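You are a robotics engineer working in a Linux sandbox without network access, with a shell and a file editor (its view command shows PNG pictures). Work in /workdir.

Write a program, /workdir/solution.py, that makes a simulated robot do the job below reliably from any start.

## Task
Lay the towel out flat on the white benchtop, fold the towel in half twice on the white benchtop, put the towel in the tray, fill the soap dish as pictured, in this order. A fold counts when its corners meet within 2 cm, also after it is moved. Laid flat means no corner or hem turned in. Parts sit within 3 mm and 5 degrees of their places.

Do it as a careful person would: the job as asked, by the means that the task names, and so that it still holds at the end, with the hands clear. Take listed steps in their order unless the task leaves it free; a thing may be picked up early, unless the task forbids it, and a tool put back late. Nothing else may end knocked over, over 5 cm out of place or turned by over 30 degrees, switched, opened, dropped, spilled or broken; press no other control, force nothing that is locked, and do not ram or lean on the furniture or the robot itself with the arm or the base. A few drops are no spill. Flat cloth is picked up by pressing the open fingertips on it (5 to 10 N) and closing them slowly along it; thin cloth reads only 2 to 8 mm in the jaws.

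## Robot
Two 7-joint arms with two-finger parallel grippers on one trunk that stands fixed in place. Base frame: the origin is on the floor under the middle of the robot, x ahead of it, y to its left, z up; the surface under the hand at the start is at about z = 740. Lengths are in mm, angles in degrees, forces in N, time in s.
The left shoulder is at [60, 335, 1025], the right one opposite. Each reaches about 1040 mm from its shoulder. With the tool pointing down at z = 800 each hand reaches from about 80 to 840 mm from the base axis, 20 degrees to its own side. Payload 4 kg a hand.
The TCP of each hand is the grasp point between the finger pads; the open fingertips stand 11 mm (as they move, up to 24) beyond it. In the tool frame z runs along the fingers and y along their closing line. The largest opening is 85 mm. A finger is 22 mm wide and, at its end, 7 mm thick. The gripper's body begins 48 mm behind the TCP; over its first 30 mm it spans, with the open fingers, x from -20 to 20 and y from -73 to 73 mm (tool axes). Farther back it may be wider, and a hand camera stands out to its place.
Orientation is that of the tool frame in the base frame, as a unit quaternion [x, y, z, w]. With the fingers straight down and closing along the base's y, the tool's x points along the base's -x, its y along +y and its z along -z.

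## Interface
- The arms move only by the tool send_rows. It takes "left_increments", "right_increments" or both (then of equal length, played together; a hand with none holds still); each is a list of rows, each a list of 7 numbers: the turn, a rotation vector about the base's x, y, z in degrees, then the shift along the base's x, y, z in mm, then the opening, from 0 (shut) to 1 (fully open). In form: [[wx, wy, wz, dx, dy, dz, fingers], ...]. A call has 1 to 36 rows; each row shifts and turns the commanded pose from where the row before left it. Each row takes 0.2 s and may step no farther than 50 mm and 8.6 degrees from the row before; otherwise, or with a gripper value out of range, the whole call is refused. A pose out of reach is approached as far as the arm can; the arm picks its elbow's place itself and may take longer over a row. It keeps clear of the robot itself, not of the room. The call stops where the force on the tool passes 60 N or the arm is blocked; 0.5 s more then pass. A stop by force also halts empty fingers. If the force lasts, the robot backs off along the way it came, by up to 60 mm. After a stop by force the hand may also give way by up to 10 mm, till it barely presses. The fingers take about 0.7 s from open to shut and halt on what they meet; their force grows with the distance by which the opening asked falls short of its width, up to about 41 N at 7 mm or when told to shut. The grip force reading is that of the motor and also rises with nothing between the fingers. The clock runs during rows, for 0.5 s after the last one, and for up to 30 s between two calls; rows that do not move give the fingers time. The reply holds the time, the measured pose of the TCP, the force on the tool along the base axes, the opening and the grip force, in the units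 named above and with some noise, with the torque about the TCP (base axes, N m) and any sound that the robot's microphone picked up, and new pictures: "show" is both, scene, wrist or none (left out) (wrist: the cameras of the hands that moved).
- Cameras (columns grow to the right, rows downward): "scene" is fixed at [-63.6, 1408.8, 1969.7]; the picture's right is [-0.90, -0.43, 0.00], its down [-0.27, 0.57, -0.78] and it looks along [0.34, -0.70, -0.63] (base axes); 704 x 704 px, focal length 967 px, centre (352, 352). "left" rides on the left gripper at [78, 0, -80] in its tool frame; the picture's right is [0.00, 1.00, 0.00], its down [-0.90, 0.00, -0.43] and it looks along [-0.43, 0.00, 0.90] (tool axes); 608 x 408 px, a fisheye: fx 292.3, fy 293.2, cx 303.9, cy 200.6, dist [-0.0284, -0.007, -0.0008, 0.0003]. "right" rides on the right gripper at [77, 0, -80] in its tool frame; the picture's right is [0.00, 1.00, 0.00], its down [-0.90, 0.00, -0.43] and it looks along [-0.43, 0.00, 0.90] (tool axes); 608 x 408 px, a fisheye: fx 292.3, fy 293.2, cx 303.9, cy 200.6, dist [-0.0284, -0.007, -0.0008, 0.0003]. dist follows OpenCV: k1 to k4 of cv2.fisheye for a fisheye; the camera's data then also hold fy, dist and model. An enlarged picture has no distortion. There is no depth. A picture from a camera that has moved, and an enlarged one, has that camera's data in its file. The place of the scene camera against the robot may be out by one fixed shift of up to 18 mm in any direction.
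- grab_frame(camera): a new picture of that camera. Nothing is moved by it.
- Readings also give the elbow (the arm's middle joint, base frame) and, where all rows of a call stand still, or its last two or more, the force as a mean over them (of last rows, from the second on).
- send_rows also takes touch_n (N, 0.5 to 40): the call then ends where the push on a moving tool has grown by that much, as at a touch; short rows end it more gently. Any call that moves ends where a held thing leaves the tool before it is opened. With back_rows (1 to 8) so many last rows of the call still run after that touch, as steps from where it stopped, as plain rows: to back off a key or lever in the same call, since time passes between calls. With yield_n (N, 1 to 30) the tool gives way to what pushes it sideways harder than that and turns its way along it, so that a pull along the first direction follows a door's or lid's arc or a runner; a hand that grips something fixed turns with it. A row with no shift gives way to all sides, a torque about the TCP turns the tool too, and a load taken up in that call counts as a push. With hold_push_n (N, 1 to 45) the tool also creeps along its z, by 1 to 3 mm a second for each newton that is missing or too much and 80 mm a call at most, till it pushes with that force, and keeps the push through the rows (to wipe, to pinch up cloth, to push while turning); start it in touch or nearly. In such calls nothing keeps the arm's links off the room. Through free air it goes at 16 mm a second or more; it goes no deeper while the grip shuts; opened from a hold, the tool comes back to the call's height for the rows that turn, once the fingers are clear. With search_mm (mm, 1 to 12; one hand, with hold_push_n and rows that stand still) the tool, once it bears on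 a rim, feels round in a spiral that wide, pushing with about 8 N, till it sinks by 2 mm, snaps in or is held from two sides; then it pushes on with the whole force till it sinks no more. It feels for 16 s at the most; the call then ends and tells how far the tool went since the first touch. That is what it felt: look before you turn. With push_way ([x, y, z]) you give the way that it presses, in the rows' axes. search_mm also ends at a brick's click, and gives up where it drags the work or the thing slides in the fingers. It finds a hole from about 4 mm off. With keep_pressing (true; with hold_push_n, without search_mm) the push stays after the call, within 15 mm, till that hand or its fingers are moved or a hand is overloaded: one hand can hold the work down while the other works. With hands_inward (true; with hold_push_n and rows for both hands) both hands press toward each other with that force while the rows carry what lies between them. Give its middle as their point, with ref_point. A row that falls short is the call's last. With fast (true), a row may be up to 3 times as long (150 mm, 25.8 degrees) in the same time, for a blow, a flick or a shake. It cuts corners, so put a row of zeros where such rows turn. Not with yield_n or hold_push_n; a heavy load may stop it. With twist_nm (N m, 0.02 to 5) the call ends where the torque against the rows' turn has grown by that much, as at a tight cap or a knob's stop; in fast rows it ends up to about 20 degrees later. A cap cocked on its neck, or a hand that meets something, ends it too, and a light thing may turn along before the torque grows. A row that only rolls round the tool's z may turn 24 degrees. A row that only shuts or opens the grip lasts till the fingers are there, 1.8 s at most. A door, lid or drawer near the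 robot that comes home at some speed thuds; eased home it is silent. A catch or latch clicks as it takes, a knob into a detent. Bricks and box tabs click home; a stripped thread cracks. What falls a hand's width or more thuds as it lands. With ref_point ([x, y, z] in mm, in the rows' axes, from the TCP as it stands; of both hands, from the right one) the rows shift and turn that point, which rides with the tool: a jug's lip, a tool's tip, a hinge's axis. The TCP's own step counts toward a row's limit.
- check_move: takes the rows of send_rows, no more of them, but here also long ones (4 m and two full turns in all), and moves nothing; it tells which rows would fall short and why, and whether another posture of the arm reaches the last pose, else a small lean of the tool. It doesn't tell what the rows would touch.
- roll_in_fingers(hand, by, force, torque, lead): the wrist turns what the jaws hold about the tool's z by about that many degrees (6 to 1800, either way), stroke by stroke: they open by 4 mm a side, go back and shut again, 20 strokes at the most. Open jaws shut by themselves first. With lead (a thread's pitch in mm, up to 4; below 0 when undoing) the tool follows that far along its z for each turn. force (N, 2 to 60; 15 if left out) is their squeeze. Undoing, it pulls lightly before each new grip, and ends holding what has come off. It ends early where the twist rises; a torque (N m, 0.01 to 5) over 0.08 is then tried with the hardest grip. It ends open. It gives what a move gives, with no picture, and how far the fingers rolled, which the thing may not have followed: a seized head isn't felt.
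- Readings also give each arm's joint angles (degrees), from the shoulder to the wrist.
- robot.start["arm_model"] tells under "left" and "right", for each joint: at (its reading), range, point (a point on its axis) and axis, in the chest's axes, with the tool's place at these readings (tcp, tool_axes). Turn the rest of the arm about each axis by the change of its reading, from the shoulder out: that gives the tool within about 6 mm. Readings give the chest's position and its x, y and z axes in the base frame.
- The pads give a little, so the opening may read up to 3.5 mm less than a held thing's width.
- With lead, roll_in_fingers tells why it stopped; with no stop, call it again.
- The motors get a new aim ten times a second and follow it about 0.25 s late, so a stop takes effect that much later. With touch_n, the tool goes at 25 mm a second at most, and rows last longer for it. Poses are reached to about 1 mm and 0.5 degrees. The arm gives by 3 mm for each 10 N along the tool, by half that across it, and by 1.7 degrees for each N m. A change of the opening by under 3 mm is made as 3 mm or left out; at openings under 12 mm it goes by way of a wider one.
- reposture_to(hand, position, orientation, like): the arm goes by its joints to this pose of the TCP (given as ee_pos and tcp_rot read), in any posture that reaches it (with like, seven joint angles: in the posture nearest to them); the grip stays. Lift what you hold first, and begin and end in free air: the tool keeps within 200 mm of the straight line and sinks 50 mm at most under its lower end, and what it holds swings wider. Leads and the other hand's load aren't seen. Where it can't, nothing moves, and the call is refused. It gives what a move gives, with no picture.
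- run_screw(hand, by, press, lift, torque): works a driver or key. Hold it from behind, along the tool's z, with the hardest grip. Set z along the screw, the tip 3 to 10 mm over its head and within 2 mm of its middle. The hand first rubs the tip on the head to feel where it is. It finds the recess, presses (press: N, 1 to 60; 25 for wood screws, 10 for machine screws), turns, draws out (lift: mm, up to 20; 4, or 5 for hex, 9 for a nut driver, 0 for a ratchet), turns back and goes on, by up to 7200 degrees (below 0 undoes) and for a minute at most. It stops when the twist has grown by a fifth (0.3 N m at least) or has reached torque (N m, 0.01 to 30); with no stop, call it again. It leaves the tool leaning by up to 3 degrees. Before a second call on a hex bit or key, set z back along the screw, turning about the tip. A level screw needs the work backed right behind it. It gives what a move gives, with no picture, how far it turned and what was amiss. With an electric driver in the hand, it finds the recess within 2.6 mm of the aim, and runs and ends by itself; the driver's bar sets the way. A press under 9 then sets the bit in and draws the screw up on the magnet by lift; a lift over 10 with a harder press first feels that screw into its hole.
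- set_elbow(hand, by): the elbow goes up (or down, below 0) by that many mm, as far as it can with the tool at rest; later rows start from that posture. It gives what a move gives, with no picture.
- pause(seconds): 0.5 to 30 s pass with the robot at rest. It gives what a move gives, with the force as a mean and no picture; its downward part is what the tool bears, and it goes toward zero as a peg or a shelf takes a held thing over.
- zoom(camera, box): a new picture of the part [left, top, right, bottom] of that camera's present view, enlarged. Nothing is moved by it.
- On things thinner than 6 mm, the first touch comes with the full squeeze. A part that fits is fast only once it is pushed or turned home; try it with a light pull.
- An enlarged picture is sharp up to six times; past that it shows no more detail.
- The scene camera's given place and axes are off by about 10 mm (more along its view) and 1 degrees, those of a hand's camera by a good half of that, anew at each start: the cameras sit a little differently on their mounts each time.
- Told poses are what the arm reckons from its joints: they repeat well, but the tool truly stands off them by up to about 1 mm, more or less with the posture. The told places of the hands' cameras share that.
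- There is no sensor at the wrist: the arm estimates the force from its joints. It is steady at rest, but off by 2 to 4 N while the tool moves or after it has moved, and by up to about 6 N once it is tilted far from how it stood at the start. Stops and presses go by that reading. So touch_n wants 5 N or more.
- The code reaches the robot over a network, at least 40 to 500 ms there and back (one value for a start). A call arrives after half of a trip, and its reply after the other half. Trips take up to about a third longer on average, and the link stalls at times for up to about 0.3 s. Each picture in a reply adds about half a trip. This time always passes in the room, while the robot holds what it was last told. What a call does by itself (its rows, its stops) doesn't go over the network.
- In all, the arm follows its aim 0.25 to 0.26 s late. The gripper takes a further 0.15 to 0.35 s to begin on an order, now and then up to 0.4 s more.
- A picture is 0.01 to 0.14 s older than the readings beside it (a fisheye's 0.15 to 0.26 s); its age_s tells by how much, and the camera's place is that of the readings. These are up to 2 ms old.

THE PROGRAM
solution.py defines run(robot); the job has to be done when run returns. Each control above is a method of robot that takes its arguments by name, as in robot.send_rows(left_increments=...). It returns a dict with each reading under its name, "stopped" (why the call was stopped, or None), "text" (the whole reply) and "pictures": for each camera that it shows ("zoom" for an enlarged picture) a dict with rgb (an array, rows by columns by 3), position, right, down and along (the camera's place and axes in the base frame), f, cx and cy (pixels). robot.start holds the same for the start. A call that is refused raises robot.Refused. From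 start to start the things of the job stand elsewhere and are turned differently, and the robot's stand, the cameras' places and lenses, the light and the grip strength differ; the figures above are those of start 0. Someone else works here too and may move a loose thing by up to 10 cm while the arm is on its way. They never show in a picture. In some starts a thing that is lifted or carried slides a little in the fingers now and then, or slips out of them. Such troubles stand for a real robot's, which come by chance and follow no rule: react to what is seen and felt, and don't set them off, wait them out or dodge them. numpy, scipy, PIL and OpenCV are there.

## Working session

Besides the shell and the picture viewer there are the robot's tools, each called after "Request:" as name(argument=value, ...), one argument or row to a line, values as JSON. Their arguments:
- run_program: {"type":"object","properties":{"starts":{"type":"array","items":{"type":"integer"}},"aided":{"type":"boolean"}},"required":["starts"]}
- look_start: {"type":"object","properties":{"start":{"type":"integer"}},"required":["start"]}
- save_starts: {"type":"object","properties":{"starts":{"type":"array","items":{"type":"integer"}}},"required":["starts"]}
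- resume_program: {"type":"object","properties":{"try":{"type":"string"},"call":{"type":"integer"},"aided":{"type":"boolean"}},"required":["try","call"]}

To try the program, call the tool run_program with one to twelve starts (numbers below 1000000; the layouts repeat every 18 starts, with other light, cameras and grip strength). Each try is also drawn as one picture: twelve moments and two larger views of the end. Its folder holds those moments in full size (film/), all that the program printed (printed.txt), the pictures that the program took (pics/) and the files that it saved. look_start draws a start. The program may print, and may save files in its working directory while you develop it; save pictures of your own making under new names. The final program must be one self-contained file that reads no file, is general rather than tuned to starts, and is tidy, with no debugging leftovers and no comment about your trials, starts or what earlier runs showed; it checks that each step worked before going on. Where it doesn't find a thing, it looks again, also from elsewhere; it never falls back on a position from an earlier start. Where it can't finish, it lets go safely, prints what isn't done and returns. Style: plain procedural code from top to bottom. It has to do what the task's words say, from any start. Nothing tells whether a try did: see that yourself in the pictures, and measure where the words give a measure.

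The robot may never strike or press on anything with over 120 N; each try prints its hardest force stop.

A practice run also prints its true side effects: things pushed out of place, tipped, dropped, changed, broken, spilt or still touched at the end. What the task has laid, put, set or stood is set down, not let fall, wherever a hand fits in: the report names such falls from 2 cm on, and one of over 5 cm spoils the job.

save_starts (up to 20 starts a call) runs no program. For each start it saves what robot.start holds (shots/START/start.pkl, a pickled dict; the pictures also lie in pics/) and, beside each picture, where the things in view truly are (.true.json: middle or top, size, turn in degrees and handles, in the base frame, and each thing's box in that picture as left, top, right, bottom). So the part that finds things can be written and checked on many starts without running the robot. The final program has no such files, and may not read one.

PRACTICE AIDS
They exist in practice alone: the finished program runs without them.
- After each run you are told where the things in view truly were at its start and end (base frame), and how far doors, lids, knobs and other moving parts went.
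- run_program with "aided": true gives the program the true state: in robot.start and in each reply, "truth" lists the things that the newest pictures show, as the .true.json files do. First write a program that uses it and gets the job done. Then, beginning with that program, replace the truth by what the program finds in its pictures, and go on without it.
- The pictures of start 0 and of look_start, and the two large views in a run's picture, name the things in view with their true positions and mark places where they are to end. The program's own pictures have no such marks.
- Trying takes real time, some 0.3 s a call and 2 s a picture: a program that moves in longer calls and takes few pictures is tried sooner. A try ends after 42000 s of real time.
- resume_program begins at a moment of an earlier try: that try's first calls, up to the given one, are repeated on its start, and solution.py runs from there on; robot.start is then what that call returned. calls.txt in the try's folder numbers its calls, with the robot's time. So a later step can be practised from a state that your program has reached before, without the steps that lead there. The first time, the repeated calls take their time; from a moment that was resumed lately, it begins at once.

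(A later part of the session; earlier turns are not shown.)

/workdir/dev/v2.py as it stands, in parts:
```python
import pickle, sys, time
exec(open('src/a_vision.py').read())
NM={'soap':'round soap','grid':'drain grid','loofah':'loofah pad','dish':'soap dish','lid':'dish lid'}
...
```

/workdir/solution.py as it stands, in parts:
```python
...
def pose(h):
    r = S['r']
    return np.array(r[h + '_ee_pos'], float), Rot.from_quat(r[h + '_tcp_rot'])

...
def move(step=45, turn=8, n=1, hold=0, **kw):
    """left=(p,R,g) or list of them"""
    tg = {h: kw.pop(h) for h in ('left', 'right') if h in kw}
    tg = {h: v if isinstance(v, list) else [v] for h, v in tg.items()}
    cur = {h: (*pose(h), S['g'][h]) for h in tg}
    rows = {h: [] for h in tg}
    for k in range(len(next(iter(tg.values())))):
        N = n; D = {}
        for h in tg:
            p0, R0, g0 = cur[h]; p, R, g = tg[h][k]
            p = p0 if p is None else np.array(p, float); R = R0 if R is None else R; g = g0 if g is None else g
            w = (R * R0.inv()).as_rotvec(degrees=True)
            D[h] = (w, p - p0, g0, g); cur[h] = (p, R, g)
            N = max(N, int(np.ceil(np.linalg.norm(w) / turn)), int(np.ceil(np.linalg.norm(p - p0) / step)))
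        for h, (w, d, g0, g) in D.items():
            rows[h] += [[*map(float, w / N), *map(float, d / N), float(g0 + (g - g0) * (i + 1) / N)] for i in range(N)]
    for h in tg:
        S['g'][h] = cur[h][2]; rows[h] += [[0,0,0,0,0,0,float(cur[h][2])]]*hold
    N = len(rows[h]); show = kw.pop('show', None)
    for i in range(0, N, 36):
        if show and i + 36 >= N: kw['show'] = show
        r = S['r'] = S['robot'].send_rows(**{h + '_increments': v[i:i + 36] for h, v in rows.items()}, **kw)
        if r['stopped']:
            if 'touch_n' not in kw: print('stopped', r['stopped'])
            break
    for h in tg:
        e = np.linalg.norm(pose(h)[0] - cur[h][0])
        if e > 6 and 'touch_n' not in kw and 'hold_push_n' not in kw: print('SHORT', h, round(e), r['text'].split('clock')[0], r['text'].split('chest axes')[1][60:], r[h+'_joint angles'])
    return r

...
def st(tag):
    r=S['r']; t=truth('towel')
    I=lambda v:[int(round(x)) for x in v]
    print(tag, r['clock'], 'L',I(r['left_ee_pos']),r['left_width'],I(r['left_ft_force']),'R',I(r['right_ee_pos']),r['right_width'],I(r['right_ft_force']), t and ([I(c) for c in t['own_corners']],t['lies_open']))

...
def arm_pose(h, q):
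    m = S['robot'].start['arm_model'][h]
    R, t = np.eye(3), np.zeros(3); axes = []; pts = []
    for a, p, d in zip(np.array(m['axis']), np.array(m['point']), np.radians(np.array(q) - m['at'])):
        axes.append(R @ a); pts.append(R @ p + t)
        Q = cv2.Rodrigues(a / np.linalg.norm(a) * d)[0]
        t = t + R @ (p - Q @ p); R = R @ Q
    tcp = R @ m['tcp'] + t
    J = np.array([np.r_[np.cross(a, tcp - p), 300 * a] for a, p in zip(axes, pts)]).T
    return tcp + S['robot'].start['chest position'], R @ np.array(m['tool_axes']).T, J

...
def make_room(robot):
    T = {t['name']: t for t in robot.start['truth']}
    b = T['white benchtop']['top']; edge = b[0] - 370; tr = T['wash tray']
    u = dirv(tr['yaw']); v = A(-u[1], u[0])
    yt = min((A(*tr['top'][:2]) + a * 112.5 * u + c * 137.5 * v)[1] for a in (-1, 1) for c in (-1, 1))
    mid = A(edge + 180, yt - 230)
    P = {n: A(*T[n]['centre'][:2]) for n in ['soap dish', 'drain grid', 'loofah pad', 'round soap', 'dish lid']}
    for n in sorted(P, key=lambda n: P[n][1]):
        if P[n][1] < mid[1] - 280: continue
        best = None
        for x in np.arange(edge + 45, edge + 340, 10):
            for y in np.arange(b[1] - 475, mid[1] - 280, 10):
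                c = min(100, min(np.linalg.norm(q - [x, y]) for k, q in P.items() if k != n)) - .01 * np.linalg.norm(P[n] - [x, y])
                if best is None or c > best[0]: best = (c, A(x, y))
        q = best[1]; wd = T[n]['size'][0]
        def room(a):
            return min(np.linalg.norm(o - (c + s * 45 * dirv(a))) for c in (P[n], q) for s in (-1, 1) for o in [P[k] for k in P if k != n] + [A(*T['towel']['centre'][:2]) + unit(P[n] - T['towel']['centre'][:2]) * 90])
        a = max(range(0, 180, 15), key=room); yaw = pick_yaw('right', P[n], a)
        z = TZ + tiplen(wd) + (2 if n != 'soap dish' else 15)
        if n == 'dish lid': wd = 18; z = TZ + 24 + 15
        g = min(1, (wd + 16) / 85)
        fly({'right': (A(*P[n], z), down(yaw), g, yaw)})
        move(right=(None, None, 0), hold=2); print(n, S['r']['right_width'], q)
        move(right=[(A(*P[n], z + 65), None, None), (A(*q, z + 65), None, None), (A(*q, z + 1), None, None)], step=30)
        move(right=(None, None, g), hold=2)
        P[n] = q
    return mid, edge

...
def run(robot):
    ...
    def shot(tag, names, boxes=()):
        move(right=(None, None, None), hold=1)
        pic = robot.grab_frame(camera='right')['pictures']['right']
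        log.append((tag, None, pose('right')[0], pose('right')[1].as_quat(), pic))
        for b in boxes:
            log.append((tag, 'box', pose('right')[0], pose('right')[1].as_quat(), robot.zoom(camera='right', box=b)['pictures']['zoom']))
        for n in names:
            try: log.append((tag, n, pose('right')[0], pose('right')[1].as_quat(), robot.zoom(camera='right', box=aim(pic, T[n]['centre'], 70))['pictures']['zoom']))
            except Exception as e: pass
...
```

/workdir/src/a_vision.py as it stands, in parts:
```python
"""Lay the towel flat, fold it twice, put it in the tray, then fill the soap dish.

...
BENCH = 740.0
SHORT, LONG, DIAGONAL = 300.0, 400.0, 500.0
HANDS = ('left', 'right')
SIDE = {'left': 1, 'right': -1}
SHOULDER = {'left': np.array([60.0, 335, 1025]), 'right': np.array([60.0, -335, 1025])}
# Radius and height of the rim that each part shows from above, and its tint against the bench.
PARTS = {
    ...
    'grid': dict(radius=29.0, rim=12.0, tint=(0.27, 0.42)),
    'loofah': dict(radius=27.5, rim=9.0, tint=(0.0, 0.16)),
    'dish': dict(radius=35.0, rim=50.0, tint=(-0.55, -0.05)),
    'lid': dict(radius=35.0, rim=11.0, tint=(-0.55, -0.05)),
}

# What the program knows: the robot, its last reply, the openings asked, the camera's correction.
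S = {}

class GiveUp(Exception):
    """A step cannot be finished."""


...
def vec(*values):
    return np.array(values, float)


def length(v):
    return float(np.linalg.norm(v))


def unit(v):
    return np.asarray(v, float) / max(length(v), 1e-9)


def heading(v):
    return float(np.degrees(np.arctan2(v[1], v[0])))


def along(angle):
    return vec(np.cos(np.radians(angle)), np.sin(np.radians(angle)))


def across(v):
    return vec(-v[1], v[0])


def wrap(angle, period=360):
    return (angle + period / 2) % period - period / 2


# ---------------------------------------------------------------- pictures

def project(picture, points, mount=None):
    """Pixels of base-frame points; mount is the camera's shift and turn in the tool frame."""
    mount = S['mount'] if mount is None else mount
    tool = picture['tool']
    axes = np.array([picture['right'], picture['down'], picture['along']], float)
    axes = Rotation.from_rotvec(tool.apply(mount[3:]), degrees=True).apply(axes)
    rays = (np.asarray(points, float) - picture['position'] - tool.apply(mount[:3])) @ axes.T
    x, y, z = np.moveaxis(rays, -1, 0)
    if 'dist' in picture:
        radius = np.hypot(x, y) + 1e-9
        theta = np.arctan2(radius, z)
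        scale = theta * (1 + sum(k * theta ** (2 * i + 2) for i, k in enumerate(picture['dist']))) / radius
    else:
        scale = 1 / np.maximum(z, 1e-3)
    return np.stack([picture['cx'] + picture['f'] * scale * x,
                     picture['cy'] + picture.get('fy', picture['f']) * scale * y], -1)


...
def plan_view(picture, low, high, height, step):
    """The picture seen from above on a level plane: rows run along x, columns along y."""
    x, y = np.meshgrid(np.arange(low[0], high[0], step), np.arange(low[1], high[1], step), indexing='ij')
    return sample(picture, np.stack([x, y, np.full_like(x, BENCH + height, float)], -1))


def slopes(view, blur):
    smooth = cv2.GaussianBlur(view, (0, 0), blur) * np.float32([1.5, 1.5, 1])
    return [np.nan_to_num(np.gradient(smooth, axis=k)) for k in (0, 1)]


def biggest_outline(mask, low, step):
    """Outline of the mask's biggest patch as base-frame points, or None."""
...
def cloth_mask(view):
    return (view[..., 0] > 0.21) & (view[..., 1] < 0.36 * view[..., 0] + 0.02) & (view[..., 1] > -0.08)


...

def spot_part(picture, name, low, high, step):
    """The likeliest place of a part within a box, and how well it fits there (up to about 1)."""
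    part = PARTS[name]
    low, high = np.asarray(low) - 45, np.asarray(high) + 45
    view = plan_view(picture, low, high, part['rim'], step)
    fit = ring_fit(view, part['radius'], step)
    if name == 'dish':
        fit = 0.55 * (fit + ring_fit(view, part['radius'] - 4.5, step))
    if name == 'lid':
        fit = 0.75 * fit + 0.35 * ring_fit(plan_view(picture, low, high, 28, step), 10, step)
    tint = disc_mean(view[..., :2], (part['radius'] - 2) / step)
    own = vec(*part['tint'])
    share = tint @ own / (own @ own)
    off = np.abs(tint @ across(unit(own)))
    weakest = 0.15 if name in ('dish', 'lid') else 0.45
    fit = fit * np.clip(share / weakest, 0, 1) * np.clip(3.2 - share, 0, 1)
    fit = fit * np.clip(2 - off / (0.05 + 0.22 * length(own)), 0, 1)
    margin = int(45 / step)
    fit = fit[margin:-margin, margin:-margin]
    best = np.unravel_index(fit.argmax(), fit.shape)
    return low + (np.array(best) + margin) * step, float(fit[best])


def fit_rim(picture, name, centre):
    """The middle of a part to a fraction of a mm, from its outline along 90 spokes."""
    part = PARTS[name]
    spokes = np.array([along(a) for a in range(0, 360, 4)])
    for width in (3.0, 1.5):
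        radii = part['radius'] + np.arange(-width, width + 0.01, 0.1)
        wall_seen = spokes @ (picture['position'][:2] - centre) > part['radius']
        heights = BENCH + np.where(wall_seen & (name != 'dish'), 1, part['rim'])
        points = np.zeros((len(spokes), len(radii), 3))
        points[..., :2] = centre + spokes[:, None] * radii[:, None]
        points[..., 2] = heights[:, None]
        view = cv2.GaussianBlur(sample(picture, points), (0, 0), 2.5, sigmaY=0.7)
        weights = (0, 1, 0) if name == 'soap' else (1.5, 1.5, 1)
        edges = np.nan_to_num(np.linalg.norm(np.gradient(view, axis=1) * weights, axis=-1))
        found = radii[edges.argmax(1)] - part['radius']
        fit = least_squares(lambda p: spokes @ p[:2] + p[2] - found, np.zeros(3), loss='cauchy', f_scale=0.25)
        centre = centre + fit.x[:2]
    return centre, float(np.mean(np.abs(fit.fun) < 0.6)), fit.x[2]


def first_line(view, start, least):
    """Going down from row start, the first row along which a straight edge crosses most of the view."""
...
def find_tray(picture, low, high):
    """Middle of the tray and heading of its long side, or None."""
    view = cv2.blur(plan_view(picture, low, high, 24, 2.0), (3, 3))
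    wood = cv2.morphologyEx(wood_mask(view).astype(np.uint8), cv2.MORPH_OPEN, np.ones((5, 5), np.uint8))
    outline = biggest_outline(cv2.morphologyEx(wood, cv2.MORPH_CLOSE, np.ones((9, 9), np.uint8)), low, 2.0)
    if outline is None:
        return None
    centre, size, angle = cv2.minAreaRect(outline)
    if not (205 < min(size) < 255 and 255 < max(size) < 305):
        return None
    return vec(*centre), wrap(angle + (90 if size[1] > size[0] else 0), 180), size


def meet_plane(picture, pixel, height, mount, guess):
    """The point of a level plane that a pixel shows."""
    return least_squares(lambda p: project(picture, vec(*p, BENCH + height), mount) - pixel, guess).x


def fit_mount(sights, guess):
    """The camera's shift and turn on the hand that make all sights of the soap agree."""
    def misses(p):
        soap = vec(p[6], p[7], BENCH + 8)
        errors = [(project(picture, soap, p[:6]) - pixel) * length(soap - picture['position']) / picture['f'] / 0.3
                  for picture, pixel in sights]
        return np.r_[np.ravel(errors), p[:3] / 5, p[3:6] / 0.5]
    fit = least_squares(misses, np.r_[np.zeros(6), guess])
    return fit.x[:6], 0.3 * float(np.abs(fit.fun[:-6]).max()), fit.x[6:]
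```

```bash
cd /workdir; python - <<'EOF'
s=open('src/a_vision.py').read()
s=s.replace("""    'lid': dict(radius=35.0, rim=11.0, tint=(-0.55, -0.05)),""","""    'lid': dict(radius=35.0, rim=8.0, tint=(-0.55, -0.05)),""")
s=s.replace("'loofah': dict(radius=27.5, rim=9.0","'loofah': dict(radius=27.2, rim=8.0")
s=s.replace("""class GiveUp(Exception):
    \"\"\"A step cannot be finished.\"\"\"
""","""class Mishap(Exception):
    \"\"\"A move or a grip went wrong; the step may be tried again.\"\"\"


class GiveUp(Exception):
    \"\"\"A step cannot be finished.\"\"\"
""")
s=s.replace("def spot_part(picture, name, low, high, step):","def spot_part(picture, name, low, high, step, lift=0.0, taken=()):")
s=s.replace("view = plan_view(picture, low, high, part['rim'], step)","view = plan_view(picture, low, high, part['rim'] + lift, step)")
s=s.replace("plan_view(picture, low, high, 28, step)","plan_view(picture, low, high, 28 + lift, step)")
s=s.replace("""    margin = int(45 / step)
""","""    for place in taken:
        cv2.circle(fit, tuple(int(i) for i in ((place - low) / step)[::-1]), int(40 / step), 0, -1)
    margin = int(45 / step)
""")
s=s.replace("def fit_rim(picture, name, centre):","def fit_rim(picture, name, centre, lift=0.0):")
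s=s.replace("heights = BENCH + np.where","heights = BENCH + lift + np.where")
s=s.replace("return centre, float(np.mean(np.abs(fit.fun) < 0.6)), fit.x[2]","return centre, float(np.mean(np.abs(fit.fun) < 0.6))")
s=s.replace("180), size\n","180)\n")
a=s.index('def meet_plane'); b=s.index('def fit_mount')
s=s[:a]+s[b:]
s=s.replace("return fit.x[:6], 0.3 * float(np.abs(fit.fun[:-6]).max()), fit.x[6:]","return fit.x[:6], 0.3 * float(np.abs(fit.fun[:-6]).max())")
s+='''

def fit_leg(points):
    """A straight line through points that run away from a corner: its middle, way and worst miss."""
    middle = points.mean(0)
    way = np.linalg.svd(points - middle)[2][0]
    way = way * np.sign(way @ (points[-1] - points[0]))
    return middle, way, float(np.abs((points - middle) @ across(way)).max())


def find_corners(outline, creases, low):
    """Tips of the outline. 'sure' tells how much each looks like a bare corner of the towel."""
    steps = np.r_[0, np.cumsum(np.linalg.norm(np.diff(outline, axis=0), axis=1))]
    line = np.stack([np.interp(np.arange(steps[-1]), steps, outline[:, k]) for k in (0, 1)], -1)
    line = sum(np.roll(line, k, 0) for k in range(-2, 3)) / 5
    back, ahead = np.roll(line, 18, 0) - line, np.roll(line, -18, 0) - line
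    angles = np.abs(wrap(np.degrees(np.arctan2(*back.T[::-1]) - np.arctan2(*ahead.T[::-1]))))
    corners = []
    for i in np.flatnonzero(angles < 130):
        if angles[i] > angles.take(range(i - 20, i + 21), mode='wrap').min():
            continue
        if cv2.pointPolygonTest(outline, tuple(map(float, line[i] + (back[i] + ahead[i]) / 2)), False) < 0:
            continue
        legs = [fit_leg(line.take(i + sign * np.arange(7, 42), 0, mode='wrap')) for sign in (1, -1)]
        (p, u, miss_u), (q, v, miss_v) = legs
        angle = np.degrees(np.arccos(np.clip(u @ v, -1, 1)))
        point = p + u * ((q - p) @ across(v)) / (u @ across(v)) if 50 < angle < 130 else line[i]
        wedge = np.array([line[i] + a * u + b * v for a in range(7, 48, 2) for b in range(7, 36, 2)
                          for u, v in ((u, v), (v, u))])
        cells = np.clip((wedge - low).astype(int), 0, np.array(creases.shape) - 1)
        flaws = vec((angle - 90) / 16, max(miss_u, miss_v) / 3.5, length(point - line[i]) / 8,
                    np.percentile(creases[cells[:, 0], cells[:, 1]], 97) / 0.07)
        corners.append(dict(point=point if length(point - line[i]) < 6 else line[i], legs=(u, v),
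                            inward=unit(u + v), sure=float(np.exp(-flaws @ flaws)), flaws=flaws))
    return corners


def fit_rectangle(outline):
    """The outline's bounding rectangle: middle, way of its long side, size, and its widest gap to the cloth."""
    box = cv2.boxPoints(cv2.minAreaRect(outline)).astype(float)
    sides = sorted((box[1] - box[0], box[2] - box[1]), key=length)
    rim = [box[k] + (box[k - 1] - box[k]) * t for k in range(4) for t in np.arange(0, 1, 0.05)]
    gap = max(-cv2.pointPolygonTest(outline, tuple(map(float, p)), True) for p in rim)
    return dict(middle=box.mean(0), way=unit(sides[1]), size=vec(length(sides[0]), length(sides[1])), gap=gap)
'''
open('src/a_vision.py','w').write(s)
EOF
cat > src/b_motion.py <<'EOF'


# ---------------------------------------------------------------- moving

def pose(hand):
    return vec(*S['reply'][hand + '_ee_pos']), Rotation.from_quat(S['reply'][hand + '_tcp_rot'])


def width_of(hand):
    return S['reply'][hand + '_width']


def finger_reach(width):
    """How far the fingertips stand beyond the TCP at this opening."""
    return np.sqrt(57.15 ** 2 - (width / 2 - 5.2) ** 2) - 32.5


def tip_of(hand):
    """Place of the fingertips, with their height over the bench."""
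    position, turn = pose(hand)
    return position + turn.apply([0, 0, finger_reach(width_of(hand))]) - [0, 0, BENCH]


def middle_yaw(hand, place):
    """The yaw in the middle of the last joint's range. The fingers close along yaw + 90."""
    return heading(np.asarray(place)[:2] - SHOULDER[hand][:2]) - 10 * SIDE[hand] + 180


def yaw_of(hand):
    position, turn = pose(hand)
    middle = middle_yaw(hand, position)
    return middle + wrap(heading(turn.apply([0, 1, 0])) - 90 - middle)


def yaw_to_close(hand, place, way, later_turn=0.0):
    """Of the two yaws that close the fingers along a way, the one that leaves room for a later turn."""
    middle = middle_yaw(hand, place) - later_turn / 2
    return middle + wrap(heading(way) - 90 - middle, 180)


def hand_pose(hand, tip, yaw, lean=(0.0, 0.0), width=0.0, level=False):
    """TCP pose that puts the lowest fingertip at tip, with the wrist leaning the way of lean by its length.

    The wrist leans further toward the shoulder where the arm would not reach.
    With level, it leans only so that both fingertips stay equally high.
    """
    tip = vec(*tip) + [0, 0, BENCH]
    middle = middle_yaw(hand, tip)
    yaw = np.clip(yaw, middle - 145, middle + 145)
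    homeward = unit((SHOULDER[hand] - tip)[:2])
    for extra in range(76):
        tilt = homeward * extra + lean
        if level:
            tilt = along(yaw) * (tilt @ along(yaw))
        turn = (Rotation.from_rotvec([-tilt[1], tilt[0], 0], degrees=True)
                * Rotation.from_euler('yz', [180, yaw], degrees=True))
        axes = turn.as_matrix()
        position = tip - axes[:, 2] * finger_reach(width) + [0, 0, 11 * abs(axes[2, 0]) + 7 * abs(axes[2, 1])]
        if length(position - 310 * axes[:, 2] - SHOULDER[hand]) < 703:
            break
    return position, turn


def lean_at(hand, place, other=None):
    """Leans that keep the hand off what stands at the back of the bench, and off the other hand."""
    back = np.interp(place[0] - S['edge'], (210, 300), (0, 20))
    aside = 0 if other is None else np.interp(abs(other[1] - place[1]), (60, 260), (27, 0))
    return vec(-back, SIDE[hand] * aside)


def move(paths, step=45.0, rows=1, rest=0, **options):
    """Drive each hand through its list of (position, turn, opening); None keeps what was."""
    now = {hand: (*pose(hand), S['asked'][hand]) for hand in paths}
    plan = {hand: [] for hand in paths}
    for goals in zip(*paths.values()):
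        legs = {}
        for hand, goal in zip(paths, goals):
            old = now[hand]
            new = now[hand] = tuple(o if g is None else g for g, o in zip(goal, old))
            legs[hand] = ((new[1] * old[1].inv()).as_rotvec(degrees=True), new[0] - old[0], old[2], new[2])
        count = max(rows, *(int(np.ceil(max(length(w) / 8.3, length(d) / step))) for w, d, _, _ in legs.values()))
        for hand, (w, d, first, last) in legs.items():
            plan[hand] += [[*w / count, *d / count, (first + (last - first) * (i + 1) / count) / 85]
                           for i in range(count)]
    for hand in paths:
        S['asked'][hand] = now[hand][2]
        plan[hand] = np.array(plan[hand] + [[0] * 6 + [now[hand][2] / 85]] * rest, float).tolist()
    for first in range(0, len(plan[hand]), 36):
        S['reply'] = S['robot'].send_rows(**{h + '_increments': plan[h][first:first + 36] for h in paths}, **options)
        if S['reply']['stopped']:
            break
    if options:
        return bool(S['reply']['stopped'])
    for hand in paths:
        if length(pose(hand)[0] - now[hand][0]) > 12:
            raise Mishap(f"the {hand} hand did not get there: {S['reply']['stopped'] or 'out of reach'}")
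    return False


def shift(hands, by, **options):
    return move({hand: [(pose(hand)[0] + by, None, None)] for hand in hands}, **options)


def grip(hands, width, **options):
    return move({hand: [(None, None, width)] for hand in hands}, **options)


def travel(goals, clear=110.0):
    """Take hands over everything on the bench to their goals (tip, yaw, lean, width, level)."""
    paths = {}
    for hand, (tip, yaw, lean, width, level) in goals.items():
        start, first_yaw = tip_of(hand), yaw_of(hand)
        up = vec(*start[:2], max(start[2], clear))
        over = vec(*tip[:2], max(tip[2], clear))
        halfway = (up + over) / 2
        paths[hand] = [(pose(hand)[0] + up - start, None, None),
                       (*hand_pose(hand, halfway, (first_yaw + yaw) / 2, lean_at(hand, halfway)), width),
                       (*hand_pose(hand, over, yaw, lean, width, level), width),
                       (*hand_pose(hand, tip, yaw, lean, width, level), width)]
    move(paths)


def parked(hand):
    return vec(330, 580 * SIDE[hand], 340), 180, vec(0, 0), 85, False


def posture_for(hand, position, turn):
    """Joint angles for a pose with the elbow up and the last joint near the middle of its range."""
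    model = S['robot'].start['arm_model'][hand]
    bearing = heading(position - SHOULDER[hand])
    joints = vec(-SIDE[hand] * bearing, 40, -20, 70, 10, 70, SIDE[hand] * bearing)
    for _ in range(60):
        spin, offset, axes, points = np.eye(3), vec(*S['robot'].start['chest position']), [], []
        for axis, point, angle in zip(model['axis'], model['point'], joints - model['at']):
            axes.append(spin @ axis)
            points.append(spin @ point + offset)
            own = Rotation.from_rotvec(unit(axis) * angle, degrees=True).as_matrix()
            spin, offset = spin @ own, offset + spin @ (point - own @ point)
        tcp = spin @ model['tcp'] + offset
        twist = turn * Rotation.from_matrix(spin @ np.array(model['tool_axes']).T).inv()
        jacobian = np.array([np.r_[np.cross(a, tcp - p), 300 * a] for a, p in zip(axes, points)]).T
        jacobian[:, 2] = 0
        change = np.degrees(np.linalg.solve(jacobian.T @ jacobian + 100 * np.eye(7),
                                            jacobian.T @ np.r_[position - tcp, 300 * twist.as_rotvec()]))
        joints += change / max(1, np.abs(change).max() / 15)
    return joints


def take_posture(hand, goal):
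    position, turn = hand_pose(hand, *goal)
    S['reply'] = S['robot'].reposture_to(hand=hand, position=position.tolist(), orientation=turn.as_quat().tolist(),
                                         like=posture_for(hand, position, turn).tolist())


# ---------------------------------------------------------------- looking

def photo(box=None):
    """A picture from the right hand: the whole view, or a box of it enlarged."""
    if box is None:
        picture = S['robot'].grab_frame(camera='right')['pictures']['right']
    else:
        picture = S['robot'].zoom(camera='right', box=[int(v) for v in box])['pictures']['zoom']
    return dict(picture, position=vec(*picture['position']), tool=pose('right')[1])


def close_up(whole, place, height, radius):
    """An enlarged picture of what lies round a place."""
    point = vec(*place, BENCH + height)
    half = int(np.clip(radius * whole['f'] / length(point - whole['position']), 36, 150))
    middle = np.clip(project(whole, point), half, np.array(whole['rgb'].shape[1::-1]) - half).astype(int)
    return photo(np.r_[middle - half, middle + half])


def look_down(place, height):
    """Hold the camera high over a place; gives the whole view and its middle enlarged."""
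    travel({'right': (vec(place[0] - 50, place[1], height), 180, vec(-13, 0), 85, False)})
    return photo(), photo([152, 0, 456, 304])


def survey():
    """Find the bench's front and right edges, the towel and the tray."""
    for x, y in ((490, -80), (430, -40), (540, -130)):
        travel({'right': (vec(x, y, 480), 180, vec(-18, 0), 85, False)})
        picture, low = photo(), vec(150, -700)
        S['white'] = vec(0, 0)
        S['white'] = np.nanmedian(plan_view(picture, (450, -400), (750, 400), 0, 4.0)[..., :2], axis=(0, 1))
        view = plan_view(picture, low, (950, 700), 0, 2.0)
        towel = biggest_outline(cloth_mask(view), low, 2.0)
        if towel is None:
            continue
        row, column = ((towel.min(0) - low) / 2).astype(int)
        front = first_line(view[:, 150:550], row, 0.72)
        right = front and first_line(view[front + 10:front + 160].swapaxes(0, 1).copy(), column - 80, 0.95)
        tray = right and find_tray(picture, (low[0] + 2 * front, towel[:, 1].mean()), (1000, 700))
        if tray:
            S['edge'], S['right end'] = low + (2 * front, 2 * right)
            S['tray'], S['towel'] = tray, towel
            return picture
    raise GiveUp('the bench, the towel and the tray were not all found')


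def find_parts():
    """Where the soap dish's loose parts lie, seen from high up."""
    low, high = vec(S['edge'] + 20, S['right end'] + 20), vec(S['edge'] + 520, S['right end'] + 640)
    missing = [name for name in PARTS if name not in S['fitted']]
    taken = []
    for dx, dy in ((200, 250), (150, 150), (260, 380)):
        picture = look_down((S['edge'] + dx, S['right end'] + dy), 400)[1]
        for name in list(missing):
            place, fit = spot_part(picture, name, low, high, 1.0, taken=taken)
            if fit > 0.45:
                S['parts'][name] = place
                taken.append(place)
                missing.remove(name)
        if not missing:
            return
    raise GiveUp('not found: ' + ', '.join(missing))


def calibrate():
    """Work out how the right camera sits on its hand, by looking at the soap from five sides."""
    for _ in range(3):
        soap, pictures = S['parts']['soap'], []
        x = min(soap[0] - 50, S['edge'] + 150)
        for tip, yaw, lean in (((x, soap[1] + 230, 340), 180, -13), ((x, soap[1] - 200, 340), 180, -13),
                               ((*soap, 120), 270, 0), ((*soap, 120), 180, 0), ((*soap, 120), 90, 0)):
            travel({'right': (vec(*tip), yaw, vec(lean, 0), 85, False)})
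            pictures.append(close_up(photo(), soap, 8, 70))
        for _ in range(2):
            places = [spot_part(picture, 'soap', soap - 30, soap + 30, 0.7)[0] for picture in pictures]
            sights = [(picture, project(picture, vec(*fit_rim(picture, 'soap', place)[0], BENCH + 8)))
                      for picture, place in zip(pictures, places)]
            S['mount'], miss = fit_mount(sights, soap)
        if miss < 0.8:
            return
        S['mount'] = np.zeros(6)
        find_parts()
    raise GiveUp('the camera could not be calibrated')
EOF
cat > src/c_parts.py <<'EOF'


# ---------------------------------------------------------------- the soap dish's parts

def tray_outline():
    middle, bearing = S['tray']
    u = along(bearing)
    return np.float32([middle + 138 * a * u + 113 * b * across(u) for a, b in ((1, 1), (1, -1), (-1, -1), (-1, 1))])


def room_at(place, without):
    """Distance from a place to the nearest other part, or to the towel."""
    gaps = [length(place - other) - PARTS[name]['radius'] for name, other in S['parts'].items() if name != without]
    return min(gaps + [-cv2.pointPolygonTest(S['towel'], tuple(map(float, place)), True)])


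def best_yaw(name, places):
    """The yaw that leaves the fingers and the camera most room at all these places."""
    def merit(yaw):
        out = PARTS[name]['grip'] / 2 + 14
        room = min(room_at(place + sign * out * along(yaw + 90), name) for place in places for sign in (1, -1))
        camera = max(place[0] - 100 * along(yaw)[0] for place in places) - S['edge']
        tilt = max(np.degrees(np.arccos(-hand_pose('right', (*place, 60), yaw, level=True)[1].as_matrix()[2, 2]))
                   for place in places)
        return min(room, 28) - 0.2 * max(0, camera - 380) - tilt - abs(yaw - 180) / 100
    return max(range(75, 286, 15), key=merit)


def hover_camera(place, yaw, height, width):
    """Hold the right camera straight over a place and take the whole view."""
    travel({'right': (vec(*(place + 78 * along(yaw)), height), yaw, vec(0, 0), width, False)}, clear=95)
    return photo()


def measure(whole, name, guess, lift=0.0, within=35):
    """The exact middle of a part that should lie near guess, or None."""
    picture = close_up(whole, guess, PARTS[name]['rim'] + lift, 80)
    place, fit = spot_part(picture, name, guess - within, guess + within, 0.7, lift)
    if fit < 0.3:
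        return None
    place, share = fit_rim(picture, name, place, lift)
    return place if share > 0.5 else None


def pick_part(name, goal):
    """Grip a part by its top and lift it. Gives the yaw, and how far the part's middle is from the TCP."""
    part = PARTS[name]
    yaw = best_yaw(name, [S['parts'][name], goal])
    wide = min(part['grip'] + 16, 85)
    place = measure(hover_camera(S['parts'][name], yaw, 110, wide), name, S['parts'][name])
    if place is None:
        raise Mishap(f'the {name} is not where it was')
    S['parts'][name] = place
    turn = hand_pose('right', (*place, 100), yaw, level=True)[1]
    fingers = turn.apply([0, 0, finger_reach(part['grip'])])
    position = vec(*place, BENCH + part['hold']) - fingers
    move({'right': [(position + [0, 0, 95], turn, wide), (position + [0, 0, 50], turn, wide)]})
    if move({'right': [(position, turn, wide)]}, step=5, touch_n=10):
        raise Mishap(f'the fingers met something beside the {name}')
    grip(['right'], part['grip'] - part['squeeze'], rows=3, rest=3)
    offset = vec(*place, BENCH) - pose('right')[0]
    S['held'] = name
    shift(['right'], vec(0, 0, 75), step=20)
    return yaw, offset


def offset_in_hand(name, offset):
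    """Where the held part really sits in the fingers; it may have slid or been lost."""
    foot = pose('right')[0] + offset
    place = measure(photo(), name, foot[:2], foot[2] - BENCH, 12)
    if place is None:
        raise Mishap(f'the {name} is not in the fingers')
    return vec(*place, foot[2]) - pose('right')[0]


def let_go_of_part():
    """Open and rise; a part that is still held is first set down where there is room."""
    name, S['held'] = S['held'], None
    if name and tip_of('right')[2] > PARTS[name]['hold'] + 3:
        place = free_place(name, S['right end'] + 450, tip_of('right')[:2])
        here = tip_of('right')
        move({'right': [(pose('right')[0] + vec(*(spot - here[:2]), height - here[2]), None, None)
                        for spot, height in ((here[:2], 100), (place, 100), (place, PARTS[name]['hold'] + 12))]})
        shift(['right'], vec(0, 0, -11), step=4, touch_n=8)
        S['parts'][name] = place
    grip(['right'], min(85, width_of('right') + 14), rows=2, rest=2)
    shift(['right'], vec(0, 0, max(0, 100 - tip_of('right')[2])), step=30)


def move_part(name, goal):
    offset = offset_in_hand(name, pick_part(name, goal)[1])
    position = vec(*goal, BENCH) - offset
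    move({'right': [(position + [0, 0, 75], None, None), (position + [0, 0, 22], None, None)]}, step=35)
    if move({'right': [(position, None, None)]}, step=5, touch_n=8) and pose('right')[0][2] > position[2] + 3:
        raise Mishap(f'something lies where the {name} was to go')
    S['held'], S['parts'][name] = None, goal
    let_go_of_part()


def free_place(name, leftmost, near):
    """A roomy place on the bench for a part, no further left than leftmost."""
    places = [vec(x, y) for x in np.arange(S['edge'] + 45, S['edge'] + 311, 8)
              for y in np.arange(S['right end'] + 42, max(leftmost, S['right end'] + 43), 8)]
    return max(places, key=lambda p: min(room_at(p, name), 65) - 0.01 * length(p - near) - 0.03 * p[1])


def make_room():
    """Move parts that lie where the towel is to be spread to the right end of the bench."""
    for _ in range(12):
        limits = {name: S['left end'] - (590 if name == 'dish' else 555) for name in PARTS}
        inside = [name for name, place in S['parts'].items()
                  if place[1] > limits[name] + 8 and place[0] < S['edge'] + 410]
        if not inside:
            return
        name = 'dish' if 'dish' in inside else min(inside, key=lambda n: S['parts'][n][1])
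        try:
            move_part(name, free_place(name, limits[name], S['parts'][name]))
            if len(inside) == 1:
                find_parts()
        except Mishap:
            let_go_of_part()
            find_parts()
    raise GiveUp('no room could be made for the towel')


def insert_part(name):
    """Carry a part to the dish, lower it into the mouth and let go."""
    part, dish = PARTS[name], S['parts']['dish']
    yaw, offset = pick_part(name, dish)
    rim = BENCH + PARTS['dish']['rim']
    move({'right': [(vec(*(dish + 78 * along(yaw)), rim + 30) - offset, None, None)]}, step=35)
    dish = measure(photo(), 'dish', dish)
    if dish is None:
        raise Mishap('the dish is not where it was')
    S['parts']['dish'] = dish
    offset = offset_in_hand(name, offset)
    position = vec(*dish, rim) - offset
    move({'right': [(position + [0, 0, 25], None, None), (position + [0, 0, 5], None, None)]}, step=25)
    move({'right': [(position + [0, 0, 3], None, None)]})
    shift(['right'], vec(0, 0, -part['enters'] - 6), step=2, touch_n=7)
    entered = position[2] - pose('right')[0][2]
    if not part['enters'] - 2.5 < entered < part['enters'] + 2.5:
        raise Mishap(f'the {name} did not go into the dish')
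    if name == 'lid':
        shift(['right'], vec(0, 0, 0), rows=5, hold_push_n=12)
    else:
        shift(['right'], vec(0, 0, 1.5))
    S['held'] = None
    let_go_of_part()
    return yaw


def sits_in_dish(name, yaw):
    dish = S['parts']['dish']
    place = measure(hover_camera(dish, yaw, 130, 85), name, dish, PARTS[name]['seat'], 12)
    return place is not None and length(place - dish) < 3


def fill_dish():
    for name in ('grid', 'loofah', 'soap', 'lid'):
        for _ in range(6):
            try:
                if sits_in_dish(name, insert_part(name)):
                    break
                raise Mishap(f'the {name} is not seen in the dish')
            except Mishap:
                let_go_of_part()
                find_parts()
        else:
            raise GiveUp(f'the {name} could not be put in')
        S['fitted'].append(name)
        del S['parts'][name]
EOF
cat > src/d_towel.py <<'EOF'


# ---------------------------------------------------------------- the towel

PINCH = dict(outer=6.0, width=36.0, inset=14.0, press=7.0)


def work_middle():
    return vec(S['edge'] + 170, S['left end'] - 255)


def see_towel(place=None):
    """The towel's outline, its tips and its bounding rectangle."""
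    place = work_middle() if place is None else place
    low, high = vec(S['edge'] - 40, place[1] - 440), vec(S['edge'] + 520, place[1] + 520)
    for height in (320, 450):
        whole, near = (plan_view(picture, low, high, 4, 1.0) for picture in look_down(place, height))
        view = np.where(np.isnan(near), whole, near)
        outline = biggest_outline(cloth_mask(cv2.GaussianBlur(view, (0, 0), 1.0)), low, 1.0)
        if outline is not None and cv2.contourArea(outline) > 8000:
            creases = np.hypot(*(slope[..., 2] for slope in slopes(view, 1.2)))
            S['towel'], S['view'] = outline, (view, low)
            return dict(fit_rectangle(outline), outline=outline, corners=find_corners(outline, creases, low))
    raise GiveUp('the towel is not to be seen')


def holds_cloth(hand):
    return S['asked'][hand] == 0 and width_of(hand) > 0.9


def check_holds(hands):
    for hand in hands:
        if not holds_cloth(hand):
            raise Mishap(f'the {hand} hand does not hold the towel')


def pinch(spots, height=14.0):
    """Press open fingertips on the cloth and close them. A spot is (place, yaw, opening, slide while closing)."""
    other = {hand: next((spots[h][0] for h in spots if h != hand), None) for hand in spots}
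    travel({hand: (vec(*place, height), yaw, lean_at(hand, place, other[hand]), width, True)
            for hand, (place, yaw, width, _) in spots.items()}, clear=90)
    for hand in spots:
        for _ in range(3):
            shift([hand], vec(0, 0, -4 - tip_of(hand)[2]), step=5, touch_n=6)
            if tip_of(hand)[2] < 22:
                break
    move({hand: [(pose(hand)[0] + vec(*spots[hand][3], 0), None, 0)] for hand in spots},
         rows=7, rest=2, hold_push_n=PINCH['press'])
    check_holds(spots)


def corner_spot(hand, corner, way, later_turn=0.0, deeper=0.0):
    """How to pinch a corner with the fingers closing along the hem that runs the given way."""
    hem = max(corner['legs'], key=lambda leg: leg @ way)
    inward = across(hem) * np.sign(across(hem) @ corner['inward'])
    width = PINCH['width'] + deeper
    place = corner['point'] + hem * (PINCH['outer'] + width / 2) + inward * (PINCH['inset'] + deeper / 2)
    return place, yaw_to_close(hand, place, hem, later_turn), width, hem * (width / 2 - 3)


def carry(stations, step=45.0, **options):
    """Take held cloth through stations, each a dict of hand: (tip, yaw)."""
    paths = {hand: [] for hand in stations[0]}
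    for station in stations:
        for hand, (tip, yaw) in station.items():
            other = next((station[h][0] for h in station if h != hand), None)
            paths[hand].append((*hand_pose(hand, tip, yaw, lean_at(hand, tip, other)), None))
    stopped = move(paths, step, **options)
    check_holds(paths)
    return stopped


def release(hands):
    grip(hands, PINCH['width'] + 4, rows=5, rest=1)
    shift(hands, vec(0, 0, 50), step=20)


def clear_view():
    """The left hand goes out of the way, unless it holds the towel."""
    if not holds_cloth('left') and length(tip_of('left') - parked('left')[0]) > 50:
        travel({'left': parked('left')})


def lay_by_one(hand, trailing):
    """Let the towel hang from one hand and draw it out toward that hand's side, so that its tail lies bare.

    trailing is the way in which the cloth now leaves the fingers.
    """
    start, yaw = tip_of(hand), yaw_of(hand)
    x, side = work_middle()[0], SIDE[hand]
    end = vec(x, S['left end'] + 30, 42) if hand == 'left' else vec(x, S['left end'] - 490, 12)
    last_yaw = middle_yaw(hand, end) + wrap(yaw + heading((0, -side)) - heading(trailing) - middle_yaw(hand, end))
    top = vec(x, end[1] - side * 480, 510)
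    carry([{hand: (start + [0, 0, 60], yaw)},
           {hand: (vec(*(start[:2] + work_middle()) / 2, 260), yaw)},
           {hand: (vec(*work_middle(), 510), (yaw + last_yaw) / 2)},
           {hand: (top, last_yaw)}])
    carry([{hand: (top + (end - top) * t, last_yaw)} for t in (0.3, 0.6)]
          + [{hand: (end + [0, -side * 30, 8], last_yaw)}, {hand: (end, last_yaw)}], 35)


def plan_lay(left, right, sheet, kind):
    """The turn of the held edge, and the way to draw the towel, for hands at these places.

    sheet is a way from the held edge into the cloth.
    """
    bearing = heading(left - right)
    last = 90 if kind != SHORT else 180 if work_middle()[1] < -60 or bearing % 360 > 90 else 0
    turn = last - (90 + wrap(bearing - 90))
    return turn, across(along(last)) * -np.sign(across(along(bearing)) @ sheet)


def pair_station(middle, height, bearing, span, yaws):
    return {hand: (vec(*(middle + SIDE[hand] * span / 2 * along(bearing)), height), yaws[hand]) for hand in HANDS}


def lay_by_two(kind, turn, way, span, rough):
    """Let the towel hang from both hands, a span apart, and draw it out flat along way."""
    hang = {LONG: SHORT, SHORT: LONG, DIAGONAL: 240.0}[kind] - PINCH['inset']
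    left, right = tip_of('left')[:2], tip_of('right')[:2]
    start, bearing = (left + right) / 2, heading(left - right)
    yaws = {hand: yaw_of(hand) for hand in HANDS}
    slack = min(length(left - right), span) - 15
    end = work_middle() + way * (hang / 2 - 7)
    drag = 60 if kind != LONG else 40 if way[0] < 0 else 15
    first = end - way * (hang + drag + 20)
    top = 470 if rough else hang + 40

    def station(middle, height, share=1.0, apart=span):
        return pair_station(middle, height, bearing + turn * share, apart, {h: yaws[h] + turn * share for h in HANDS})

    carry([station(start, 60, 0, slack), station((start + work_middle()) / 2, top / 2, 0, slack)]
          + [station(work_middle(), top, share, slack) for share in np.linspace(0, 1, 2 + int(abs(turn) / 30))])
    if carry([station(work_middle(), top)], 5, touch_n=8):
        span = length(tip_of('left') - tip_of('right')) - 12
    carry([station(first, top, apart=span), station(first, hang + 20, apart=span)], 35)
    carry([station(first + way * (40 + drag), hang - 25, apart=span), station(end - way * 30, 25, apart=span),
           station(end, 7, apart=span)], 25)


def is_flat(towel):
    return towel['gap'] < 10 and np.abs(towel['size'] - (SHORT, LONG)).max() < 12


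def within_grasp(corner):
    """Whether a corner lies on the bare bench, clear of the tray."""
    point = corner['point']
    return (S['edge'] + 4 < point[0] < S['edge'] + 370
            and cv2.pointPolygonTest(tray_outline(), tuple(map(float, point)), True) < -12)


def best_pair(corners):
    """The two bare corners that most surely end one hem: (left one, right one, the hem's length), or None."""
    pairs = []
    for a in corners:
        for b in corners:
            hem = a['point'] - b['point']
            straight = min(max(leg @ unit(hem) * sign for leg in c['legs']) for c, sign in ((a, -1), (b, 1)))
            for kind in (LONG, SHORT):
                if hem[1] > 0 and straight > 0.95 and -40 < length(hem) - kind < 12:
                    pairs.append((min(a['sure'], b['sure']) * (1.5 if kind == LONG else 1), a, b, kind))
    best = max(pairs, key=lambda pair: pair[0], default=(0,))
    return best[1:] if best[0] > 0.35 else None


def best_partner(corners, held):
    """The bare corner to go with the one that the left hand holds: (corner, their distance when flat), or None."""
    partners = []
    for corner in corners:
        hem = held - corner['point']
        straight = max(leg @ unit(hem) for leg in corner['legs']) > 0.96
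        for kind, worth in ((LONG, 1.5), (SHORT, 1.0)):
            if straight and -75 < length(hem) - kind < -5 and corner['sure'] > 0.3:
                partners.append((corner['sure'] * worth + 1, corner, kind))
        if length(hem) > 410:
            partners.append((corner['sure'], corner, DIAGONAL))
    return max(partners, key=lambda partner: partner[0])[1:] if partners else None


def spread_from_pair(left, right, kind):
    hem = unit(left['point'] - right['point'])
    turn, way = plan_lay(left['point'], right['point'], left['inward'] + right['inward'], kind)
    pinch({'left': corner_spot('left', left, -hem, turn), 'right': corner_spot('right', right, hem, turn)})
    lay_by_two(kind, turn, way, kind - 2 * (PINCH['outer'] + PINCH['width']), False)
    release(HANDS)


def spread_with_partner(corner, kind):
    held = tip_of('left')[:2]
    sheet = vec(1, 0) if kind == DIAGONAL else corner['inward']
    turn, way = plan_lay(held, corner['point'], sheet, kind)
    pinch({'right': corner_spot('right', corner, unit(held - corner['point']), turn)}, 25)
    lay_by_two(kind, turn, way, kind - 2 * (PINCH['outer'] + PINCH['width']), True)
    release(['right'] if kind == DIAGONAL else HANDS)


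def draw_out(towel, misses):
    """Lift the towel by its likeliest corner and lay it out again. The left hand keeps its hold."""
    corners = [c for c in towel['corners'] if within_grasp(c)] or towel['corners']
    corner = max(corners, key=lambda c: c['sure'])
    hand = 'left' if corner['point'][1] > work_middle()[1] - 40 else 'right'
    if hand == 'left':
        travel({'right': parked('right')})
    sideways = across(corner['point'] - SHOULDER[hand][:2])
    hem = max(corner['legs'], key=lambda leg: abs(leg @ sideways))
    turn = wrap(heading((0, -SIDE[hand])) - heading(corner['inward']))
    pinch({hand: corner_spot(hand, corner, hem, turn, min(8 * misses, 24))}, 65)
    lay_by_one(hand, corner['inward'])
    if hand == 'right':
        release(['right'])


def put_towel_down():
    """After a mishap: whichever hands still hold the towel lay it on the bench and let go."""
    holding = [hand for hand in HANDS if holds_cloth(hand)]
    empty = [hand for hand in HANDS if hand not in holding]
    if empty:
        grip(empty, 50, rows=2)
        travel({hand: parked(hand) for hand in empty})
    if holding:
        middle = np.mean([tip_of(hand) for hand in holding], axis=0)
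        aside = work_middle() - middle[:2]
        shift(holding, vec(*aside, max(0, 60 - middle[2])) if middle[2] > 30 else vec(0, 0, 0), step=30, touch_n=25)
        shift(holding, vec(0, 0, min(0, 30 - min(tip_of(hand)[2] for hand in holding))), step=30, touch_n=25)
        release(holding)


def lay_flat():
    """Look, take hold of the best corners and lay the towel out, until it lies flat."""
    misses = 0
    for _ in range(ROUNDS):
        clear_view()
        towel = see_towel()
        corners = [corner for corner in towel['corners'] if within_grasp(corner)]
        try:
            if holds_cloth('left'):
                partner = best_partner(corners, tip_of('left')[:2])
                if partner:
                    spread_with_partner(*partner)
                else:
                    release(['left'])
            elif is_flat(towel):
                return towel
            elif best_pair(corners):
                spread_from_pair(*best_pair(corners))
            else:
                draw_out(towel, misses)
            misses = 0
        except Mishap:
            misses += 1
            put_towel_down()
    raise GiveUp('the towel does not lie flat')
EOF
cat > src/e_run.py <<'EOF'


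# ---------------------------------------------------------------- the job

ROUNDS = 8


def get_ready(robot):
    S.update(robot=robot, reply=robot.start, asked={hand: 85.0 for hand in HANDS}, mount=np.zeros(6),
             edge=1000.0, parts={}, fitted=[], held=None)
    take_posture('left', parked('left'))
    take_posture('right', (vec(450, -200, 400), 180, vec(-13, 0), 85, False))
    picture = survey()
    find_parts()
    calibrate()
    survey()
    S['left end'] = float(tray_outline()[:, 1].min())
    find_parts()
    S['dish home'] = S['parts']['dish']
EOF
python - <<'EOF'
s=open('/workdir/src/a_vision.py').read()
a=s.index('# Radius and height'); b=s.index('# What the program knows')
s=s[:a]+'''# Of each part: radius and height of the rim that it shows from above, its tint against the bench,
# the width that is gripped, how far the jaws squeeze it and how high their tips stand on it,
# how far it enters the dish's mouth before it is let go, and how high its foot sits in the dish.
PARTS = {
    'soap': dict(radius=24.0, rim=15.0, tint=(0.36, 1.05), grip=48, squeeze=4, hold=7.0, enters=7.0, seat=26),
    'grid': dict(radius=29.0, rim=12.0, tint=(0.27, 0.42), grip=58, squeeze=4, hold=5.5, enters=5.5, seat=4),
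    'loofah': dict(radius=27.2, rim=8.0, tint=(0.0, 0.16), grip=55, squeeze=5, hold=4.0, enters=4.0, seat=16),
    'dish': dict(radius=35.0, rim=50.0, tint=(-0.55, -0.05), grip=70, squeeze=5, hold=25.0),
    'lid': dict(radius=35.0, rim=8.0, tint=(-0.55, -0.05), grip=20, squeeze=6, hold=16.0, enters=5.0, seat=45),
}

'''+s[b:]
open('/workdir/src/a_vision.py','w').write(s)
EOF
cat > dev/dbg.py <<'EOF'


# ======== dev harness
import pickle, traceback, functools
LOG = open('log.txt', 'w')
NM = {'soap': 'round soap', 'grid': 'drain grid', 'loofah': 'loofah pad', 'dish': 'soap dish', 'lid': 'dish lid'}
def fmt(v):
    if isinstance(v, dict): return '{' + ' '.join('%s:%s' % (k, fmt(x)) for k, x in v.items() if k not in ('rgb', 'outline', 'corners', 'legs', 'flaws')) + '}' if 'rgb' not in v else 'pic'
    if isinstance(v, np.ndarray) and v.size > 12: return 'arr'
    if isinstance(v, (list, tuple, np.ndarray)): return '(' + ','.join(fmt(x) for x in v) + ')'
    if isinstance(v, (float, np.floating)): return '%.2f' % v if abs(v) < 3 else '%.1f' % v if abs(v) < 100 else '%.0f' % v
    if isinstance(v, Rotation): return 'R'
    return str(v)
def log(*a):
    LOG.write('%6.1f #%d ' % (S.get('reply', {}).get('clock', 0), CALLS[0]) + ' '.join(x if isinstance(x, str) else fmt(x) for x in a) + '\n'); LOG.flush()
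TRUTH = {}; CALLS = [0]; VIEWS = [0]
class Spy:
    def __init__(self, robot): self.r = robot; self.start = robot.start; self.Refused = robot.Refused; self.see(robot.start)
    def see(self, r):
        for t in r.get('truth', []) or []: TRUTH[t['name']] = t
    def __getattr__(self, n):
        f = getattr(self.r, n)
        def g(**k):
            r = f(**k); self.see(r)
            if n != 'grab_frame': CALLS[0] += 1
            if r.get('stopped') and 'touch_n' not in k: log('STOP', r['stopped'])
            return r
        return g
def hands():
    r = S['reply']
    return ' '.join('%s%s w%.1f F%s' % (h[0].upper(), fmt(tip_of(h)), width_of(h), fmt([int(x) for x in r[h + '_ft_force']])) for h in HANDS)
def spy(name, show_args=True, show_hands=False):
    f = globals()[name]
    def g(*a, **k):
        if show_args == 2: log('>', name, a)
        try: r = f(*a, **k)
        except Exception as e:
            if not getattr(e, 'seen', 0): log('!!', name, repr(e), hands(), S['reply']['left_joint angles'], S['reply']['right_joint angles']); e.seen = 1
            raise
        if show_args != 2: log(name, a if show_args else '', '->', r, hands() if show_hands else '')
        return r
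    globals()[name] = g
def towel_hook():
    f = globals()['see_towel']
    def g(*a, **k):
        t = f(*a, **k); view, low = S['view']; T = TRUTH.get('towel', {})
        G = np.nan_to_num(view); im = np.exp(np.stack([G[..., 2] - G[..., 1], G[..., 2], G[..., 2] + G[..., 0]], -1)) - 10
        im = im.clip(0, 255).astype(np.uint8)[::-1, ::-1].copy(); H, W = im.shape[:2]
        px = lambda p: (int(W - 1 - (p[1] - low[1])), int(H - 1 - (p[0] - low[0])))
        for i, c in enumerate(T.get('own_corners', [])): cv2.circle(im, px(c), 4, (255, 0, 0), 1); cv2.putText(im, 'c%d' % i + (' z%d' % (c[2] - 740) if c[2] > 745 else ''), (px(c)[0] + 6, px(c)[1] + 22), 0, .55, (255, 0, 0), 2)
        for c in t['corners']: cv2.putText(im, '%.2f' % c['sure'], (px(c['point'])[0] + 6, px(c['point'])[1] - 6), 0, .6, (0, 110, 0), 2)
        cv2.putText(im, '%s v%d t%d %s gap%.0f' % (S.get('id', ''), VIEWS[0], S['reply']['clock'], fmt(t['size']), t['gap']), (150, 25), 0, .8, (0, 0, 255), 2)
        cv2.imwrite('v%02d.jpg' % VIEWS[0], im[30:, 130:-100] if 0 else im[:, 130:-100])
        pickle.dump(dict(view=view.astype(np.float16), low=low, truth=T, left=tip_of('left'), holds=holds_cloth('left'), edge=S['edge'], tray=S['tray']), open('v%02d.pkl' % VIEWS[0], 'wb'))
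        log('VIEW', VIEWS[0], 'size', t['size'], 'gap', t['gap'], 'true', T.get('own_corners'), T.get('lies_open'), [(c['point'], c['sure']) for c in t['corners'] if c['sure'] > .1]); VIEWS[0] += 1
        return t
    globals()['see_towel'] = g
towel_hook()
for n in ['pinch', 'lay_by_two', 'lay_by_one']: spy(n, True, True)
for n in ['measure', 'fit_mount']: spy(n, n == 'measure')
for n in ['move_part', 'insert_part', 'spread_from_pair', 'spread_with_partner', 'draw_out', 'put_towel_down', 'release']: spy(n, 2)
for n in ['pick_part', 'offset_in_hand']: spy(n, True, True)
spy('carry', False, True)
def layout(robot):
    p = np.array(robot.start['left_ee_pos'][:2])
    T = {t['name']: t for t in robot.start.get('truth', [])}
    if 'towel' not in T: return -1
    return {573:0, 638:1, 572:2, 570:3, 469:4, 444:5, 628:6, 538:7, 627:8, 532:9, 585:10, 555:11, 452:12, 513:13, 500:14, 554:15, 355:16, 511:17}.get(int(T['towel']['centre'][0]), -1)
EOF
cat > dev/x1.py <<'EOF'

def run(robot):
    k = layout(robot); S['id'] = 's%d' % k
    PINCH.update([dict(outer=6., width=36., inset=14.), dict(outer=10., width=46., inset=16.), dict(outer=-2., width=46., inset=14.)][k % 3])
    try:
        get_ready(Spy(robot)); log('ready', S['edge'], S['right end'], S['left end'], S['parts'])
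        make_room(); log('room', S['parts'])
        lay_flat(); print('FLAT', VIEWS[0])
    except Exception as e:
        log(traceback.format_exc()); print(repr(e))
EOF
cat > dev/build.sh <<'EOF'
cat src/a_vision.py src/b_motion.py src/c_parts.py src/d_towel.py src/e_run.py ${1:+dev/dbg.py dev/$1.py} > solution.py
python -m pyflakes solution.py 2>/dev/null || python -c "import ast;ast.parse(open('solution.py').read())"
EOF
sh dev/build.sh x1; wc solution.py
```

```text
 1027  6170 48014 solution.py
```

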